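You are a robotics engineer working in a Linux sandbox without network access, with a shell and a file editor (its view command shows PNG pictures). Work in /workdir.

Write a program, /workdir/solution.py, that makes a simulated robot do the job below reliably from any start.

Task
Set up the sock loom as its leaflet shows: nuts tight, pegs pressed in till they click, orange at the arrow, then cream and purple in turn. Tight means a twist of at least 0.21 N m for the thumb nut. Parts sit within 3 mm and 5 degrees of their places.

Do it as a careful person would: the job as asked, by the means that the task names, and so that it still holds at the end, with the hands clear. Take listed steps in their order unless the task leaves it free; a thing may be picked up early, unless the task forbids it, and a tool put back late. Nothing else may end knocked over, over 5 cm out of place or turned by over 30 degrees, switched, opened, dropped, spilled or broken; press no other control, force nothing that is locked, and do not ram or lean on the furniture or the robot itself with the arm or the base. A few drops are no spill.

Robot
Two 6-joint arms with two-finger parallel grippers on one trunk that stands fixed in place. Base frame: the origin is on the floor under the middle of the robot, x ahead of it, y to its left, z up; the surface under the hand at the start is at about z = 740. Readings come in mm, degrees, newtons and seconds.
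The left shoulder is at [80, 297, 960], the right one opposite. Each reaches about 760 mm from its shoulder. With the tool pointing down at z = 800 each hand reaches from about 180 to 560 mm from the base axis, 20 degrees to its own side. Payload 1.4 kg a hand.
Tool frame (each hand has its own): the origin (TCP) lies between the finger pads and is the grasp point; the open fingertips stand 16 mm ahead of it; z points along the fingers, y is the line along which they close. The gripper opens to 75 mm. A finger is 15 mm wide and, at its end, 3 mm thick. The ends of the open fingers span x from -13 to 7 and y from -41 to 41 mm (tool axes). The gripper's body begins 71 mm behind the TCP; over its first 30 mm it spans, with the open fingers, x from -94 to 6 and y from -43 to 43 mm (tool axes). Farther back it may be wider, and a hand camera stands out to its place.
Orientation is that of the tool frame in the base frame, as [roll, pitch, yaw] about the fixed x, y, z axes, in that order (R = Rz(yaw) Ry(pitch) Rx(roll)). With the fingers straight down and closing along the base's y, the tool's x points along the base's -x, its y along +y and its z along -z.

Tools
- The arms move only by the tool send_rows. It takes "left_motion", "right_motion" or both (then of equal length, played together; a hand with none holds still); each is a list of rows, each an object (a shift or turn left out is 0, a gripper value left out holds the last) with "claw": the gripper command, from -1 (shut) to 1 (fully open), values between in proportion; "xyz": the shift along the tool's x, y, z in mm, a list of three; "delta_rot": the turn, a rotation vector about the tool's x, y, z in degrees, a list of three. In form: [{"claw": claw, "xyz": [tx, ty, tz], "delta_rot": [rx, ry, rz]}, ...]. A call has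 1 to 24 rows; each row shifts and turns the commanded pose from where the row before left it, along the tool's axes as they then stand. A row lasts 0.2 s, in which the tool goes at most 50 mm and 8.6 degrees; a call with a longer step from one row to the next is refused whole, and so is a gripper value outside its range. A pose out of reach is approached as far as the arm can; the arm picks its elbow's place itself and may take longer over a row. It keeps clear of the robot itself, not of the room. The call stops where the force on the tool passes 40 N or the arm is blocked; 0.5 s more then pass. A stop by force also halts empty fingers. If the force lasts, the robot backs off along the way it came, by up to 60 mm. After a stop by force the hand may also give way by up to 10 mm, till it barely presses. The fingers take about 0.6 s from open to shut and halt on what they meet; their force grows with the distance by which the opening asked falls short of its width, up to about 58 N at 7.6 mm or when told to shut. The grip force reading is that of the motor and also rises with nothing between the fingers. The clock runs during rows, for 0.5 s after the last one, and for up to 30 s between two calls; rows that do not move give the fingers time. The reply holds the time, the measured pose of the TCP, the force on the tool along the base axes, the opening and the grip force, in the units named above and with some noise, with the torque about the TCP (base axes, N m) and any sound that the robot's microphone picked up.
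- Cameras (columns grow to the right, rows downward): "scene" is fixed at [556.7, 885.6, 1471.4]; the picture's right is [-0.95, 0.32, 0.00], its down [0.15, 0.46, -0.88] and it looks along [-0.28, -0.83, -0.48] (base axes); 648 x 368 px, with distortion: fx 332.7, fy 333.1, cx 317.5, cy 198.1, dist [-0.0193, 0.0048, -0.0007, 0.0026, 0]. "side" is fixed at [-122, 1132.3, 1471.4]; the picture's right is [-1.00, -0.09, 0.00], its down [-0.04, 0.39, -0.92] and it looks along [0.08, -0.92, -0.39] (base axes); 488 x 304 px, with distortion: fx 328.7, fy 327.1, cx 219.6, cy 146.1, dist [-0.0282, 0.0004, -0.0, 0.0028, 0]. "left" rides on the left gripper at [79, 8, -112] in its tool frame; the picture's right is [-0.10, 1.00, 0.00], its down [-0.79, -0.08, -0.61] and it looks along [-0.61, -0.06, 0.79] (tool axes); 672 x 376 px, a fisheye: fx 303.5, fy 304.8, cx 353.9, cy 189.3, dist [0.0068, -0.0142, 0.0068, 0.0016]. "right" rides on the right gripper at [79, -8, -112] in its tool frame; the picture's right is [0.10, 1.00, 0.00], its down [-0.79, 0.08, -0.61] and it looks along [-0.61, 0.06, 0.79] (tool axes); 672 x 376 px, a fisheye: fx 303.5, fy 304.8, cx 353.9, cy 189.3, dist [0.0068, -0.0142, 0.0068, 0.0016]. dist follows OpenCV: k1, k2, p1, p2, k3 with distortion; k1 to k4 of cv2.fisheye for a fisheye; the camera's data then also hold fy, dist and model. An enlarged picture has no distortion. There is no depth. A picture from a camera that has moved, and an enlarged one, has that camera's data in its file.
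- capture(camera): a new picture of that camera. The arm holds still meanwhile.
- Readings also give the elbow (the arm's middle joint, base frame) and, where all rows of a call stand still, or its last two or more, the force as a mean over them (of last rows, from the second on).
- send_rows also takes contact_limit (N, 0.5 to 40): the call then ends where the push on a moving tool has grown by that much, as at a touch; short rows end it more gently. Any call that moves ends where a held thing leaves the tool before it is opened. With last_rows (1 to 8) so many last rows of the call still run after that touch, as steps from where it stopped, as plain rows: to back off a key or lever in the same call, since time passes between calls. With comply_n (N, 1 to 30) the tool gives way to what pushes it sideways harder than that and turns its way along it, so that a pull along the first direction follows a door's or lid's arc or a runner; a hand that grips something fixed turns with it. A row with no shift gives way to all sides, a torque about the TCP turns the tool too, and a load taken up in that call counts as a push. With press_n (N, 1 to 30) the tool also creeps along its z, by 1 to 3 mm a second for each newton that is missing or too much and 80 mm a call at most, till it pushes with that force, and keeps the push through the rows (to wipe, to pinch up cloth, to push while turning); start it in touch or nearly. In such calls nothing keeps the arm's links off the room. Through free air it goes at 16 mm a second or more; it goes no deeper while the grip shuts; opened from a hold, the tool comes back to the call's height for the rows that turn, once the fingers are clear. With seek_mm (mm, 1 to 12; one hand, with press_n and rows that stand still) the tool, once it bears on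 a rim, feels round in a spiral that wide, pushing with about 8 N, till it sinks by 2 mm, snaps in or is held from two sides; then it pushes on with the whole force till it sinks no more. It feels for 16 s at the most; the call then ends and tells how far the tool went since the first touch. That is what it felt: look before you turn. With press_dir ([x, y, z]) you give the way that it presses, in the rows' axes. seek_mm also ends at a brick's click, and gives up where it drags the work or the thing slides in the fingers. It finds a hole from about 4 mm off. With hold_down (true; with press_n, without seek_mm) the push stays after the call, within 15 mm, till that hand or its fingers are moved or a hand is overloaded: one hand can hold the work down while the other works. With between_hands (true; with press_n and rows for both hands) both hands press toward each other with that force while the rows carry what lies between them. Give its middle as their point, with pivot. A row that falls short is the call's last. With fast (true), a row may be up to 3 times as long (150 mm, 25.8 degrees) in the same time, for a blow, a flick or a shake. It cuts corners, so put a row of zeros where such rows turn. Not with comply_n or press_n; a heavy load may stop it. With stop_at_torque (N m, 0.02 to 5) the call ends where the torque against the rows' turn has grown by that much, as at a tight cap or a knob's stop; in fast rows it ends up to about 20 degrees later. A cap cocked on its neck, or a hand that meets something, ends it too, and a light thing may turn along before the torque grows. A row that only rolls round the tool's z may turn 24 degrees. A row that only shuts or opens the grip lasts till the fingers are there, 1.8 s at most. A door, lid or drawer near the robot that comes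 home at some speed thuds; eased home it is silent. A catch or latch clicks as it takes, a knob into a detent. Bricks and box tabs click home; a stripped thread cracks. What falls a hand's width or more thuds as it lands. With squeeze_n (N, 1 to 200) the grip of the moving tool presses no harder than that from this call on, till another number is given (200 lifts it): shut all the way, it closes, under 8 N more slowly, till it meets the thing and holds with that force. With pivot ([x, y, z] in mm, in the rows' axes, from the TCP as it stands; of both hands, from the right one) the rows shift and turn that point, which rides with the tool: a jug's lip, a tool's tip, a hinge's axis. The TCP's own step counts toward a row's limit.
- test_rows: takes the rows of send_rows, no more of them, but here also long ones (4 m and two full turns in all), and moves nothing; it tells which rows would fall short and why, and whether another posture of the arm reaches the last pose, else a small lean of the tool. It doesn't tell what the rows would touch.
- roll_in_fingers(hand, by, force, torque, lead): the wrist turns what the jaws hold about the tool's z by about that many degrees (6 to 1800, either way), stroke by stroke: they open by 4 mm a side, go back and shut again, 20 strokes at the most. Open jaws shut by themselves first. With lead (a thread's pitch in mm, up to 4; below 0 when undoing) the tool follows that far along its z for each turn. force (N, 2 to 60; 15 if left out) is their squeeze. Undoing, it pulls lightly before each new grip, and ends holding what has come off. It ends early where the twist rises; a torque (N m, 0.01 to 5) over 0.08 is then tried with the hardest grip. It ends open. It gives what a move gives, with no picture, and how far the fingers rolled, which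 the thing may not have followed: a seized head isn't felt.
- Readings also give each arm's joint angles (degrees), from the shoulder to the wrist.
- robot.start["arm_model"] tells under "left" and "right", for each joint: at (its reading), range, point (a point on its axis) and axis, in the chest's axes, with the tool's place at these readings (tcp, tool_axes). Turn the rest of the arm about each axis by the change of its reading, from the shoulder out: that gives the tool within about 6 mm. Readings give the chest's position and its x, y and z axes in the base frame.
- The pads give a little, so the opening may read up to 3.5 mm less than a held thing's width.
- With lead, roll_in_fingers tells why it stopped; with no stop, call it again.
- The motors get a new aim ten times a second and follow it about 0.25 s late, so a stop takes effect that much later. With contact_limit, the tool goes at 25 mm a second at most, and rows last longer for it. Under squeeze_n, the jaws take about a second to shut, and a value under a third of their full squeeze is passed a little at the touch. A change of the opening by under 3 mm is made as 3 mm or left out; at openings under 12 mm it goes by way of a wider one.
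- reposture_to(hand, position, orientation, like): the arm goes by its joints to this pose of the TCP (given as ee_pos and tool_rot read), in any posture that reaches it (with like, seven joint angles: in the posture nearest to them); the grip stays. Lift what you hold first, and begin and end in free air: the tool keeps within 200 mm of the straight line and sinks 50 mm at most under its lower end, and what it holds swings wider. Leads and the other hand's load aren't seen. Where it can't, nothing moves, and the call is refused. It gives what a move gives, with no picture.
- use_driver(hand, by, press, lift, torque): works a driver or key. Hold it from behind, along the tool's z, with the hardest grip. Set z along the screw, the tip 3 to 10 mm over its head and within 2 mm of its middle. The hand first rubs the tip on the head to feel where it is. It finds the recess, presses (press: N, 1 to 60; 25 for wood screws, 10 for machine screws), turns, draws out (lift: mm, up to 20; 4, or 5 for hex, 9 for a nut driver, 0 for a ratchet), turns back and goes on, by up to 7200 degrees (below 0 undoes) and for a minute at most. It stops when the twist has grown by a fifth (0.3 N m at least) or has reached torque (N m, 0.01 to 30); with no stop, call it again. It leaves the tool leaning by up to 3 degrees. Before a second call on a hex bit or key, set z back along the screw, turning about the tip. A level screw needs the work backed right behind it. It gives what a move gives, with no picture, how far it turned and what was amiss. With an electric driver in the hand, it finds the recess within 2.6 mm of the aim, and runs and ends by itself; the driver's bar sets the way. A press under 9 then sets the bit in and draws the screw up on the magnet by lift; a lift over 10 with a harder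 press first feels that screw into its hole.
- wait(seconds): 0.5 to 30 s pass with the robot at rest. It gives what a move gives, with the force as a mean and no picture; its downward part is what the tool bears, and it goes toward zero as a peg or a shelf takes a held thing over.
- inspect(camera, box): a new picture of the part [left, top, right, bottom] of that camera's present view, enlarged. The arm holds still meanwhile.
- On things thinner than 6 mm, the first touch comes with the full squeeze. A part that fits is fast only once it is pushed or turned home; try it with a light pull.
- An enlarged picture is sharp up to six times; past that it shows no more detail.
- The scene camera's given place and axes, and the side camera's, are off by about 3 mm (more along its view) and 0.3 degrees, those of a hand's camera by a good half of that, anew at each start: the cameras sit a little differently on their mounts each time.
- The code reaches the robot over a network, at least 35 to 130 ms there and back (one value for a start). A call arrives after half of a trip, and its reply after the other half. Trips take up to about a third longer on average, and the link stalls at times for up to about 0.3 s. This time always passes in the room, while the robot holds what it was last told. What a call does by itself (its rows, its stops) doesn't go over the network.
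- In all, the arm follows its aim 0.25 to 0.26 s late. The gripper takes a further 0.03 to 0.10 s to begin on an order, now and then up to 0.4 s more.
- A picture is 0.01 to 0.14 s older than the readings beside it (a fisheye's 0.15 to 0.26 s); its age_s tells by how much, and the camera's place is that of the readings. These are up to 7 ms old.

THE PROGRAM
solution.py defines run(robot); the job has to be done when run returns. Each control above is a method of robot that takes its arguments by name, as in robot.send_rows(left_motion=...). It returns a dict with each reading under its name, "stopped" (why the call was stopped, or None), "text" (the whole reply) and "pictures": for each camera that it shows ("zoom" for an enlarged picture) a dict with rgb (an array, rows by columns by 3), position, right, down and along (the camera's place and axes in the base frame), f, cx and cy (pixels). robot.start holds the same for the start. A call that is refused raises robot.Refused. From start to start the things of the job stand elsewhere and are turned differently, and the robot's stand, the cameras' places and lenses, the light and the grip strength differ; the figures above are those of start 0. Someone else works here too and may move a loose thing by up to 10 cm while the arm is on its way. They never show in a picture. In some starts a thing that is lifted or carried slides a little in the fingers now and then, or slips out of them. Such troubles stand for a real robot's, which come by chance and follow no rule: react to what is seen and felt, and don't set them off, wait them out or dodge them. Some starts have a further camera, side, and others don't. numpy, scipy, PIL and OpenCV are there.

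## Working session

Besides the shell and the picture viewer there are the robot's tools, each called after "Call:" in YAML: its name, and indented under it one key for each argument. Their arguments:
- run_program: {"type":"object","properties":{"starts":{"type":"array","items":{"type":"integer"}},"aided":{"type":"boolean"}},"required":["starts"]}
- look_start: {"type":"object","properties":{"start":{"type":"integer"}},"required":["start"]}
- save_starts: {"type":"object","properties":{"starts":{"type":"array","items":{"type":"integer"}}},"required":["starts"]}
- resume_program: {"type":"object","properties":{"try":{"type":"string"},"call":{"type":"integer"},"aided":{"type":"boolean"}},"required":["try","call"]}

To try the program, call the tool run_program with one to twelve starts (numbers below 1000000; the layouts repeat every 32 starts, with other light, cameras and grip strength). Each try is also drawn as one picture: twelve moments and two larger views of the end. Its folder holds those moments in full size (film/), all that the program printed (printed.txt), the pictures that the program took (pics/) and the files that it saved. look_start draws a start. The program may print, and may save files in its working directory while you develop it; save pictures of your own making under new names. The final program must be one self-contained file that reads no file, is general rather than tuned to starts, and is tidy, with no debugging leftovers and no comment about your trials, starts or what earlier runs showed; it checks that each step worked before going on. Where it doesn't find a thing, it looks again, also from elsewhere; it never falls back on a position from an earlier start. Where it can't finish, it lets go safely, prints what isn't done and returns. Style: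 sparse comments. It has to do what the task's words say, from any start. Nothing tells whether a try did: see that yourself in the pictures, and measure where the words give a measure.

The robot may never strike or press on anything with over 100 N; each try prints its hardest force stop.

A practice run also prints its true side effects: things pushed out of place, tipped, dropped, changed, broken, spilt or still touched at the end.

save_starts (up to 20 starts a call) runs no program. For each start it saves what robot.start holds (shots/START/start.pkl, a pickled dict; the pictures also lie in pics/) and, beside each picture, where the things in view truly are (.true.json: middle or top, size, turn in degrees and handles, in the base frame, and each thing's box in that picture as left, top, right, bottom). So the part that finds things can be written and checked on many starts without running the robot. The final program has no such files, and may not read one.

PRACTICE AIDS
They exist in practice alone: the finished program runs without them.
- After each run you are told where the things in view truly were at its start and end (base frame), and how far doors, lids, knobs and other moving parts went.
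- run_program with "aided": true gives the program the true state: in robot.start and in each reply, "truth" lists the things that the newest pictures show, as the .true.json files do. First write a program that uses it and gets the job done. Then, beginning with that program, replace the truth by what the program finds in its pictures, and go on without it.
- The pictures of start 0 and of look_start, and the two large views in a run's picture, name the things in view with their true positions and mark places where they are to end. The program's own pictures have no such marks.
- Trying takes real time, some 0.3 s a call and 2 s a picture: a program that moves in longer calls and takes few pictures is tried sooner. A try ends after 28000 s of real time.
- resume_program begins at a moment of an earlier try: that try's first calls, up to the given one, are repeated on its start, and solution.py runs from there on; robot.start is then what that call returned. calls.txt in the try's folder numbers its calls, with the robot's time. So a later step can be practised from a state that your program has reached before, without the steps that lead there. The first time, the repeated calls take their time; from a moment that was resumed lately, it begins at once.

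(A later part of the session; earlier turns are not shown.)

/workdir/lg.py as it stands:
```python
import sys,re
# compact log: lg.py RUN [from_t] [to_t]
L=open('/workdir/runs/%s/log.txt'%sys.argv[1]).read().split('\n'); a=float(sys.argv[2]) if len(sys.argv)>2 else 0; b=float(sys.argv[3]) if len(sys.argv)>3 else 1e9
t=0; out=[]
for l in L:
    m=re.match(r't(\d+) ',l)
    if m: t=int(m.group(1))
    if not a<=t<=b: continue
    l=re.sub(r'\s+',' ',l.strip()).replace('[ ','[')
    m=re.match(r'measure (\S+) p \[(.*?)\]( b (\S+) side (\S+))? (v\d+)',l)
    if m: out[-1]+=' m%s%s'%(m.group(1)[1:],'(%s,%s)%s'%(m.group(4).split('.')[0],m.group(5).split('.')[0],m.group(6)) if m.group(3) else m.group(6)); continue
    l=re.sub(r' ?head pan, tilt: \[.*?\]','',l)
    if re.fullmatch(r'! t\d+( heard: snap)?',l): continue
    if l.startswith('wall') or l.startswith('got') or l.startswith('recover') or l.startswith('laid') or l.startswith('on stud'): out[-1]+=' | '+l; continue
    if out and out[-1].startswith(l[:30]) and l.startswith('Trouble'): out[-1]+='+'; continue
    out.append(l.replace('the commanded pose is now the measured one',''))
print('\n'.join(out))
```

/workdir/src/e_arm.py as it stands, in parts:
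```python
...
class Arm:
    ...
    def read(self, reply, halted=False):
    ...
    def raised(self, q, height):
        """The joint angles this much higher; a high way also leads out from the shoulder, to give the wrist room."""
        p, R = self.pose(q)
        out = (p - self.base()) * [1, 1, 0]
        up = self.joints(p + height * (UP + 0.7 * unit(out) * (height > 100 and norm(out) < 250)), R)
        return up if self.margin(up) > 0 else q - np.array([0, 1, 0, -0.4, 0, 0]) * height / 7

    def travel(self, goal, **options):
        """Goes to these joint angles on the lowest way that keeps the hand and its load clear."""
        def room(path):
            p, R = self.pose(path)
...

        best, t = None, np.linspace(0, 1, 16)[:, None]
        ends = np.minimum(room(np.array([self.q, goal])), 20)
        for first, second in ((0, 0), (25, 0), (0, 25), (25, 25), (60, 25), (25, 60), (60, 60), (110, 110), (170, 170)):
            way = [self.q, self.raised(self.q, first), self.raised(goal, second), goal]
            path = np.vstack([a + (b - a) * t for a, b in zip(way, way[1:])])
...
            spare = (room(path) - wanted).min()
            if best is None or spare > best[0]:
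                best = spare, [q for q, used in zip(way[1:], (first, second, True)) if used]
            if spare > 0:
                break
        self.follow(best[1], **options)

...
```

Call:
resume_program:
  try: "041_start1031"
  call: 819

```text
start 1031: the program ran to its end; ended at 1549 s after 46 calls; force stops 0; side effects: none; picture: runs/043_start1031/film.png
truly, at the start (base frame, mm): loom bridge middle [320.0, 28.0, 757.0], turned 102.0 degrees; loom bridge middle [340.0, -340.0, 757.0], turned -160.0 degrees; thumb nut middle [346.0, -101.0, 758.0], turned 99.0 degrees; thumb nut middle [346.0, -164.0, 758.0], turned 15.0 degrees; loom peg middle [415.0, 240.0, 758.0], turned -140.0 degrees; loom peg middle [467.0, -492.0, 758.0], turned -84.0 degrees; loom peg middle [301.0, 114.0, 758.0], turned 149.0 degrees; loom peg middle [345.0, -415.0, 779.0], turned -90.0 degrees; loom peg middle [370.0, 266.0, 757.0], turned -179.0 degrees; loom peg middle [346.0, -494.0, 758.0], turned -105.0 degrees; loom peg middle [442.0, 103.0, 758.0], turned 90.0 degrees; loom peg middle [413.0, -368.0, 758.0], turned -177.0 degrees; loom peg middle [499.0, 95.0, 758.0], turned 147.0 degrees; loom peg middle [482.0, -383.0, 758.0], turned -109.0 degrees; loom peg middle [492.0, 255.0, 758.0], turned -86.0 degrees; loom peg middle [515.0, -460.0, 779.0], turned -90.0 degrees
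truly, at the end (base frame, mm): loom bridge middle [490.0, 14.0, 765.0], turned 90.0 degrees; loom bridge middle [489.0, -292.0, 765.0], turned -90.0 degrees; thumb nut middle [489.0, -312.0, 778.0], turned -155.0 degrees; thumb nut middle [490.0, 34.0, 778.0], turned 37.0 degrees; loom peg middle [457.0, -49.0, 787.0], turned 155.0 degrees; loom peg middle [467.0, -492.0, 758.0], turned -84.0 degrees; loom peg middle [523.0, -229.0, 787.0], turned 23.0 degrees; loom peg middle [345.0, -415.0, 779.0], turned -90.0 degrees; loom peg middle [523.0, -49.0, 787.0], turned 160.0 degrees; loom peg middle [346.0, -494.0, 758.0], turned -105.0 degrees; loom peg middle [442.0, 103.0, 758.0], turned 90.0 degrees; loom peg middle [413.0, -368.0, 758.0], turned -177.0 degrees; loom peg middle [457.0, -229.0, 787.0], turned 25.0 degrees; loom peg middle [482.0, -383.0, 758.0], turned -109.0 degrees; loom peg middle [457.0, -169.0, 787.0], turned 145.0 degrees; loom peg middle [515.0, -460.0, 779.0], turned -90.0 degrees
```

```bash
cd /workdir; tail -n +24 runs/043_start1031/log.txt | cut -c1-230; ls runs/043_start1031/pics | head -30
```

```text
synced t1483.2 [-35.7 -26.5 846.6] F [ 0.3 -0.7  0.3] e [ 0.  -0.  -0.2  0.1  0.  -0. ] w 24.8 0.1 [46.6 57.4 55.6 28.2 80.2  6.1]
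open t1484.3 [-35.6 -26.3 846.5] F [-0.3  0.1 -0.7] e [ 0.  -0.  -0.2  0.1  0.   0. ] w 67.0 0.0 [46.5 57.4 55.6 28.2 80.2  6.1]
  way [array([-35.6, -26.3, 871.5]), array([120.2, 288.8, 827. ]), array([120.2, 288.8, 802. ])]
end t1488.3 [120.  298.2 800.6] F [-0.9  0.   2.3] e [ 0.1  1.6 -0.2 -0.   0.5  0.7] w 67.0 0.1 [15.6 51.4 78.8 11.5 99.3 18.5] [16.3 51.8 77.5 12.5 98.7 18.3]
  way [array([119.9, 298.3, 825.4]), array([-35.6, -26.3, 871.5]), array([-35.6, -26.3, 846.5])]
back t1493.0 [-45.2 -29.4 844.1] F [-0.9 -0.8  2.1] e [-0.   1.8 -0.4 -0.5 -0.3 -0.7] w 67.0 0.0 [47.2 56.8 57.1 27.7 79.3  5.9] [46.5 57.4 55.6 28.2 80.2  6.1]
  way [array([-35.6, -26.3, 891.5])]
  way [array([-35.6, -26.3, 861.5])]
  way [array([-40.6, -22.1, 859.6]), array([-40.6, -22.1, 864.6]), array([-40.6, -22.1, 869.6]), array([-40.6, -22.1, 874.6])]
part t1500.6 [ 30.   59.1 855. ] F [10.2 -6.  -0.3] e [ 0.  -2.7  1.4 -1.7  0.8  1. ] w 67.0 0.0 0.3 want [ 34.5  57.  877.5] [-0.   2.8 -1.5  1.7 -0.9 -1.1]
  later t1502.0 [ 32.6  58.7 856.5] F [ 9.6 -6.  -1.1] e [ 0.1 -2.7  1.4 -1.1  0.6  0.9] w 67.0 0.2 [-0.1  2.8 -1.5  1.1 -0.7 -1. ]
  way [array([-35.6, -26.3, 891.5])]
  way [array([-35.6, -26.3, 861.5])]
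  way [array([-36. , -22.5, 864.2]), array([-36. , -22.5, 869.2]), array([-36. , -22.5, 874.2]), array([-36. , -22.5, 879.2])]
part t1510.0 [ 60.1 104.9 851.1] F [ 9.1 -5.5 -0.3] e [ 0.2 -2.8  2.  -1.8  1.   1.2] w 67.0 0.0 0.45 want [ 62.5 103.3 870.6] [-0.2  2.9 -2.1  1.9 -1.2 -1.3]
  later t1511.5 [ 62.7 107.1 852. ] F [ 8.7 -4.9 -0.1] e [ 0.3 -2.7  2.  -1.6  0.7  1. ] w 67.0 0.1 [-0.5  2.8 -2.   1.6 -0.8 -1.1]
  way [array([-35.6, -26.3, 891.5])]
  way [array([-35.6, -26.3, 861.5])]
  way [array([-34.9, -23.4, 863.5]), array([-34.9, -23.4, 868.5]), array([-34.9, -23.4, 873.5]), array([-34.9, -23.4, 878.5])]
part t1520.3 [ 80.3 152.8 844. ] F [ 8.4 -3.3 -0.1] e [ 0.  -2.2  0.9 -1.2  0.8  1. ] w 67.0 0.0 0.6 want [ 85.4 151.9 864. ] [-0.   2.3 -0.9  1.3 -1.  -1.1]
  later t1521.7 [ 82.6 155.  844.7] F [ 9.3 -4.  -0.8] e [ 0.2 -2.2  0.9 -1.1  0.6  0.7] w 67.0 0.0 [-0.3  2.3 -1.   1.1 -0.8 -0.8]
  way [array([-35.6, -26.3, 891.5])]
  way [array([-35.6, -26.3, 846.5])]
  way [array([-30.4, -21.8, 841.3]), array([-27.4, -18.6, 841.8]), array([-24.5, -15.4, 842.3]), array([-21.6, -12.1, 842.7])]
step t1528.7 [-21.6  -6.5 829.1] F [ 7.2 -7.2 -0.8] e [-0.3 -2.4  1.  -1.   0.7  0.7] w 67.0 0.1 0.06666666666666667 want [-18.7  -8.9 843.2] room 7.7100547824559955
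  way [array([-19.2,  -4.2, 829.7]), array([-16.1,  -1.6, 831.5]), array([-12.9,   1. , 833.3]), array([ -9.7,   3.7, 835.1])]
step t1531.2 [ -4.2  12.4 826.4] F [ 7.8 -6.7 -1.2] e [-0.2 -2.1  0.4 -0.5  0.5  0.6] w 67.0 0.0 0.13333333333333333 want [ -3.4   8.9 838.7] room 7.951767874862326
  way [array([ -1.6,  15.7, 828.3]), array([  1.7,  18.8, 830.1]), array([  4.9,  21.9, 831.9]), array([  8.1,  24.9, 833.8])]
step t1533.7 [  6.1  30.3 821.5] F [ 5.1 -4.8 -1.5] e [-0.4 -2.5  0.6 -1.   0.6  0.7] w 67.0 0.1 0.2 want [ 11.3  28.  835.6] room 20.978263637014713
  way [array([  9.8,  33.3, 823.7]), array([ 13.1,  36.1, 825.5]), array([ 16.4,  39. , 827.3]), array([ 19.6,  41.8, 829.2])]
step t1536.2 [ 24.4  48.9 821.1] F [ 6.7 -5.5 -0.8] e [-0.3 -2.8  1.2 -1.1  0.8  0.9] w 67.0 0.1 0.26666666666666666 want [ 26.1  47.5 832.8] room 7.032303968692292
  way [array([ 26.6,  51.7, 822.4]), array([ 29.2,  54.8, 823.8]), array([ 31.7,  57.9, 825.3]), array([ 34.2,  61. , 826.7])]
step t1538.8 [ 37.7  68.6 820.7] F [ 7.  -6.4 -1.1] e [-0.3 -2.4  1.3 -1.2  0.6  0.9] w 67.0 0.1 0.3333333333333333 want [ 39.3  67.2 829.6] room 14.816764265730061
  way [array([ 40.7,  72.2, 821.8]), array([ 43.6,  76. , 823. ]), array([ 46.4,  79.9, 824.1]), array([ 49.2,  83.7, 825.3])]
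step t1541.2 [ 49.5  91.2 814.2] F [ 7.5 -5.1 -1.2] e [-0.2 -2.4  0.8 -1.1  0.6  1. ] w 67.0 0.0 0.4 want [ 52.   87.5 826.5] room 19.88808134609251
  way [array([ 52.3,  93.9, 815.9]), array([ 55.1,  97.4, 817.8]), array([ 57.9, 100.8, 819.6]), array([ 60.8, 104.3, 821.5])]
step t1543.6 [ 59.9 107.4 814.1] F [ 6.  -3.8 -1.8] e [-0.5 -1.9 -0.  -0.1  0.5  0.6] w 67.0 0.1 0.4666666666666667 want [ 63.6 107.8 823.3] room 7.443872111069825
  way [array([ 62.6, 112. , 815.5]), array([ 65. , 115.6, 816.5]), array([ 67.4, 119.3, 817.6]), array([ 69.7, 122.9, 818.6])]
step t1546.1 [ 69.5 133.9 809.5] F [ 5.5 -3.3 -2.3] e [-0.3 -2.   0.1 -0.1  0.4  0.9] w 67.0 0.1 0.5333333333333333 want [ 74.5 130.1 820.7] room 11.213547526619756
  way [array([ 72. , 137. , 811.2]), array([ 74.9, 140.6, 812.9]), array([ 77.9, 144.2, 814.6]), array([ 80.8, 147.8, 816.2])]
step t1548.5 [ 82.8 152.5 811.2] F [ 7.1 -4.  -1.4] e [-0.2 -2.5  1.1 -1.1  0.8  0.8] w 67.0 0.1 0.6 want [ 83.7 151.4 817.9] room 31.49492736895598
883_zoom.json
883_zoom.png
886_zoom.json
886_zoom.png
912_zoom.json
912_zoom.png
914_zoom.json
914_zoom.png
916_zoom.json
916_zoom.png
918_zoom.json
918_zoom.png
921_zoom.json
921_zoom.png
923_zoom.json
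923_zoom.png
925_zoom.json
925_zoom.png
927_zoom.json
927_zoom.png
929_zoom.json
929_zoom.png
```

```bash
cd /workdir && python3 - <<'EOF'
def sub(path, old, new):
    s=open(path).read(); assert s.count(old)==1,(path,old,s.count(old)); open(path,'w').write(s.replace(old,new))
sub('src/e_arm.py',"""        best, t = None, np.linspace(0, 1, 16)[:, None]
        ends = np.minimum(room(np.array([self.q, goal])), 20)
""","""        best, ends = None, np.minimum(room(np.array([self.q, goal])), 20)
""")
sub('src/e_arm.py',"""            way = [self.q, self.raised(self.q, first), self.raised(goal, second), goal]
            path = np.vstack([a + (b - a) * t for a, b in zip(way, way[1:])])
""","""            up, over = self.raised(self.q, first), self.raised(goal, second)
            path = np.vstack([np.linspace(a, b, 16) for a, b in ((self.q, up), (up, over), (over, goal))])
""")
sub('src/e_arm.py',"""                best = spare, [q for q, used in zip(way[1:], (first, second, True)) if used]
""","""                under_way = up + (over - up) / 10  # the friction is made up for from here on
                best = spare, [up] * bool(first) + [under_way] + [over] * bool(second) + [goal]
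""")
EOF
sed -n '/def travel/,/def miss/p' src/e_arm.py; for s in 1026 1034 1035 1036 1038 1041 1042 1045 1050 1051; do echo "== $s"; python3 lg.py 041_start$s | grep -B2 -A1 "Trouble" | cut -c1-200; done
```

```text
    def travel(self, goal, **options):
        """Goes to these joint angles on the lowest way that keeps the hand and its load clear."""
        def room(path):
            p, R = self.pose(path)
            return np.min([self.clearance(p, R), self.load_clearance(p, R), self.leeway(path, self.opening) + BERTH - 8], 0)

        best, ends = None, np.minimum(room(np.array([self.q, goal])), 20)
        for first, second in ((0, 0), (25, 0), (0, 25), (25, 25), (60, 25), (25, 60), (60, 60), (110, 110), (170, 170)):
            up, over = self.raised(self.q, first), self.raised(goal, second)
            path = np.vstack([np.linspace(a, b, 16) for a, b in ((self.q, up), (up, over), (over, goal))])
            wanted = np.minimum(BERTH, (ends - 2 + 0.8 * norm(path[:, None] - [self.q, goal], axis=2)).min(1))
            spare = (room(path) - wanted).min()
            if best is None or spare > best[0]:
                under_way = up + (over - up) / 10  # the friction is made up for from here on
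                best = spare, [up] * bool(first) + [under_way] + [over] * bool(second) + [goal]
            if spare > 0:
                break
        self.follow(best[1], **options)

    def miss(self, p, R, point):
== 1026
confirm brown [-207.6 26.9 755.6] h96 e-6 s0.81 True t317
t317 PICK left brown [-207.7 26.8 755.6] h95 e-4 s0.86 yaw -84 lean -1 side 16 open 60 w 43 cost 2.7 d0.7 v37
Trouble: the fingers do not get down | recover t343 [-212.9 4.5 764.3] w 51.0 v38
t365 PICK left brown [-211.1 27.3 753. ] h96 e-2 s0.86 yaw -84 lean -8 side 20 open 51 w 43 cost 6.5 d0.7 v41 | got w 42.6 p [-15.8 1.9 3.4] m.95v42 m.90v44
--
press F 12 depth 10.2 SNAP ()
t1418 PICK left purple [103. 371.3 758. ] h33 e-1 s0.71 yaw 33 lean 31 side 0 open 20 w 13 cost 19.0 d0.7 head v88
Trouble: the purple peg is not where it was | recover t1424 [80.4 363.6 799.7] w 47.7 v89
t1440 CARRY left purple [101.2 371.2 757.7] h33 e-1 s0.81 yaw -57 lean 40 side 1 open 67 w 51 cost 2.0 d0.7 v92 | got w 51.0 p [2.1 -19.8 11.9] b -144.6 side 90.0 | laid yaw -120 lean 20 side -0 [-127
--
press F 12 depth 9.5 SNAP ()
t2042 PICK right cream [111.4 -244.3 758. ] h-34 e-1 s0.76 yaw -34 lean 31 side 0 open 27 w 13 cost 9.3 d0.7 head v140
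Trouble: the cream peg is not where it was | recover t2048 [86.2 -231. 803.9] w 47.7 v141
t2065 PICK right cream [43.8 -380.9 758.1] h13 e-1 s0.91 yaw 13 lean 31 side 0 open 27 w 13 cost 8.8 d0.7 head v144 | got w 13.2 p [0.9 -1.2 11.3] b -60.0 side -0.0
--
draws_out False w 12.6 t2384 v177
t2389 PICK right cream STAND [32.9 -0. 790. ] h-180 e90 s0.50 yaw 30 lean 20 side 0 open 23 w 13 cost 2.2 d0.7 head v177
Trouble: the cream peg is not where it was | recover t2393 [31.4 0.2 854.8] w 47.7 v178
t2418 CARRY right cream [61.1 -0.9 769.7] h179 e-38 s0.84 yaw -1 lean 22 side -0 open 38 w 10 cost 6.1 d0.7 v183
Trouble: the fingers did not shut on the cream peg | recover t2439 [56.8 0.7 780.1] w 13.4 v184
t2459 CARRY right cream [62. 0.2 769.6] h-179 e-36 s0.87 yaw 1 lean 29 side -0 open 27 w 13 cost 6.7 d0.7 head v188 | got w 13.2 p [0.6 -0.5 10.2] b 155.0 side -0.0 | laid yaw 40 lean 66 side -2 [-89.
== 1034
tight left yaw -117 lean 5 side 0 42 [0.08, 0.1, 0.11, 0.07, 0.11, 0.1, 0.07, 0.1, 0.09, 0.22, 0.27, 0.34, 0.43, 0.5]
t641 PICK right brass [-148.2 -26.2 758.9] h0 e0 s0.97 yaw -60 lean 10 side 0 open 45 w 27 cost 0.0 d0.7 v43
Trouble: the thumb nut is not where it was | recover t651 [-148.8 -26.5 797.6] w 51.0 v44
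t668 PICK right brass [-173.7 -110.9 759. ] h-0 e0 s0.97 yaw 120 lean 10 side -0 open 45 w 27 cost 0.0 d0.7 v47 | got w 27.2 p [-1.7 -1. 5.3] m.94v48 m.95v50
== 1035
rails [(759.5, 759.4)] | on stud yaw -91 lean 34 side 4 t168
t168 PICK right brown [103.8 -129.3 756.8] h96 e1 s0.94 yaw 96 lean 11 side -0 open 60 w 43 cost 0.0 d0.7 v27
Trouble: the bridge is not where it was | recover t180 [107.1 -157. 800.1] w 60.1 v28
t195 PICK right brown [94.1 -100.7 756. ] h94 e-1 s0.88 yaw -86 lean 11 side 1 open 51 w 43 cost 0.1 d0.7 v31 | got w 42.5 p [4.6 1.9 4.5] m.97v32 m.98v34
--
t1371 CARRY left purple [43.5 229.6 758.1] h-141 e-1 s0.80 yaw 39 lean 19 side -0 open 19 w 10 cost 1.0 d0.7 v93 | got w 10.1 p [-19.3 -0.7 19.1] b 110.0 side -0.0 | laid yaw -100 lean 20 side -0 [-10
t1421 PICK right purple [-101.8 53.8 757.8] h80 e-1 s0.81 yaw 80 lean 31 side 0 open 27 w 13 cost 6.9 d0.7 head v96
Trouble: the purple peg is not where it was | recover t1434 [-111.2 28.5 797.9] w 47.6 v97
t1451 PICK right purple [-101.7 54.3 757.7] h80 e-1 s0.76 yaw 80 lean 51 side 0 open 27 w 13 cost 9.7 d0.7 head v100 | got w 13.3 p [2.7 -0.3 11.7] b -40.0 side 0.0
== 1036
t387 tighten [0. -173. 785.]
! t608 right hand out of reach, approached as far as the arm can: row 1 (row 1: the arm can't take that pose from this posture; short by 0.0 mm and 3.0 degrees)
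Trouble: the pose is out of reach | recover t609 [-0.1 -172.7 790.7] w 43.9 v58
t624 tighten [0. -173. 785.]
== 1038
t238 PICK left brass [-106.5 66.1 759.5] h0 e8 s0.99 yaw -90 lean 30 side 8 open 45 w 27 cost 0.6 d0.7 v33 | got w 26.9 p [-1.5 -0.4 5.9] m.95v34
! t272 stopped in row 7 (left hand): the held thing left the tool; 
Trouble: stopped in row 7 (left hand): the held thing left the tool;  | recover t273 [-39. 140.1 811.9] w 0.0 v35
t289 PICK left brass [-71. 108.5 759.1] h0 e-0 s0.96 yaw 0 lean 30 side -0 open 45 w 27 cost 0.6 d0.7 v38
Trouble: the thumb nut is not where it was | recover t300 [-75.6 110.4 804.4] w 47.9 v39
t318 PICK left brass [-111.9 156.3 759. ] h-0 e-0 s0.78 yaw -60 lean 30 side -0 open 45 w 27 cost 0.6 d0.7 v42 | got w 27.3 p [-1.9 0.3 6.2] m.96v43 m.95v45
--
draws_out False w 12.9 t1147 v64
t1151 PICK left orange STAND [-33.1 90. 790. ] h-180 e90 s0.50 yaw -30 lean 25 side 0 open 23 w 13 cost 5.4 d0.7 head v64
Trouble: the orange peg is not where it was | recover t1155 [-37.4 88.6 852.5] w 47.9 v65
t1177 CARRY left orange [-10.8 77.3 769.4] h133 e-36 s0.71 yaw -47 lean 29 side -0 open 20 w 13 cost 10.6 d0.7 head v69 | got w 13.3 p [2.7 1.3 10.2] b 155.0 side -0.0 | laid yaw -79 lean 66 side 1 [-
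== 1041
confirm cream [15. -432.9 746.5] h28 e-0 s0.74 True t2068
t2068 PICK right cream [14. -432.8 747.1] h28 e-2 s0.84 yaw 28 lean 32 side 0 open 27 w 13 cost 9.6 d0.7 head v175
Trouble: the cream peg is not where it was | recover t2076 [-8.4 -444.3 791.3] w 47.6 v176
t2091 PICK right cream [13.9 -433.7 747. ] h29 e-2 s0.55 yaw 29 lean 52 side 0 open 27 w 13 cost 12.1 d0.7 head v179 | got w 13.3 p [1.9 -0.1 12.9] b -40.0 side -0.0
== 1042
t1059 PICK right purple [-190.2 246.1 755. ] h30 e15 s0.74 yaw 30 lean 20 side 0 open 27 w 13 cost 7.4 d0.7 head v61 | got w 13.3 p [0.4 -0.2 10.7] b -55.0 side 0.0
swipe to 15.0 from -55 | wall [-153.1 -285.8 808. ] yaw 0 lean -10 side 0 gain 67 n 15 m.92(-29,4)v63
Trouble: the peg is not to be made out in the fingers | recover t1112 [-156.4 -285.2 832.7] w 12.6 v64 | laid yaw -60 lean 15 side 0 [-113.1 43.8 807.7]
t1136 PICK right purple [-101.6 23.2 757.3] h-61 e0 s0.77 yaw 119 lean -10 side 0 open 27 w 13 cost 6.7 d0.7 head v66 | got w 13.3 p [-1.1 -0. 11.3] b 80.0 side -0.0
== 1045
rails [(760.2, 760.7)] | on stud yaw 90 lean 11 side -6 t198
t198 CARRY right brown [118. -45.2 756.6] h105 e1 s0.83 yaw -40 lean 49 side 9 open 72 w 43 cost 17.2 d0.7 v30
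Trouble: the fingers did not shut on the bridge | recover t225 [119.5 -77.8 774.7] w 34.6 v31
t241 CARRY right brown [111.7 -48.5 756.6] h124 e-0 s0.92 yaw -36 lean 40 side 9 open 60 w 43 cost 11.0 d0.7 v34 | got w 43.9 p [-41.8 2. 47.2] | laid yaw 60 lean 40 side -0 [-145.8 94.7 808.3]
--
rails [(760.4, 761.0)] | on stud yaw -91 lean 38 side 4 t364
t364 PICK left brass [-125.6 38.5 760.6] h-2 e-9 s0.75 yaw -92 lean 50 side -9 open 45 w 27 cost 0.8 d0.7 v42 | got w 27.7 p [-1.7 0. 6.9] m.57v43 m.67v44
Trouble: the thumb nut is not to be made out in the fingers | recover t389 [-128.8 49.8 791.7] w 27.1 v45 | laid yaw -130 lean 30 side 1 [-144. 135. 812.6]
t439 PICK right brass [-99.9 -27.3 759. ] h-0 e0 s0.85 yaw -60 lean 20 side 0 open 45 w 27 cost 0.2 d0.7 v47 | got w 27.1 p [-2.2 0.5 5. ] m.94v48 m.94v50
== 1050
t254 tighten [0. -173. 785.]
! t342 right hand out of reach, approached as far as the arm can: row 1 (row 1: the arm can't take that pose from this posture; short by 0.0 mm and 3.0 degrees)
Trouble: the pose is out of reach | recover t343 [0.1 -173.2 795. ] w 44.5 v38
t361 tighten [0. -173. 785.]
--
t1013 PICK left purple [1.9 419.2 751.9] h-40 e-6 s0.70 yaw -40 lean 41 side 0 open 27 w 13 cost 14.4 d0.7 head v67 | got w 13.3 p [1.4 -0.3 11.3] b -55.0 side -0.0
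swipe to 35.0 from -55 | wall [-21.7 326.7 808.3] yaw -90 lean -10 side 0 gain 67 n 15 m.88(-28,-3)v69
Trouble: the peg is not to be made out in the fingers | recover t1056 [-22.5 330.7 830.3] w 13.3 v70 | laid yaw -40 lean 15 side 0 [-141.3 96.6 803.5]
t1080 PICK right purple [-125.6 78.9 757.2] h-49 e0 s0.79 yaw 131 lean -10 side 0 open 27 w 13 cost 6.7 d0.7 head v72
Trouble: the purple peg is not where it was | recover t1094 [-143.9 97. 802.7] w 48.0 v73
t1114 PICK right purple [-154.4 20.1 758. ] h-60 e-2 s0.59 yaw 120 lean -12 side -0 open 27 w 13 cost 6.7 d0.7 head v76 | got w 13.7 p [-0.1 -0.4 11.4] b 80.0 side -0.0
== 1051
draws_out False w 12.8 t1053 v63
t1057 PICK left orange STAND [-33. 90.1 790. ] h-180 e90 s0.50 yaw -30 lean 25 side 0 open 23 w 13 cost 5.9 d0.7 head v63
Trouble: the orange peg is not where it was | recover t1060 [-37.7 90.4 852.5] w 47.8 v64
t1080 CARRY right orange [-13.3 74.7 770.3] h162 e-41 s0.66 yaw -3 lean 21 side 13 open 38 w 10 cost 8.9 d0.7 v67
Trouble: the fingers did not shut on the orange peg | recover t1102 [-15.3 72.8 779.6] w 13.4 v68
t1122 CARRY right orange [-10.5 73.2 769.7] h-177 e-38 s0.74 yaw 3 lean 27 side -0 open 27 w 13 cost 8.8 d0.7 head v72 | got w 13.3 p [1.5 0.1 10.9] b 150.0 side -0.0 replanned yaw 5 lean 32 side -0 |
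```

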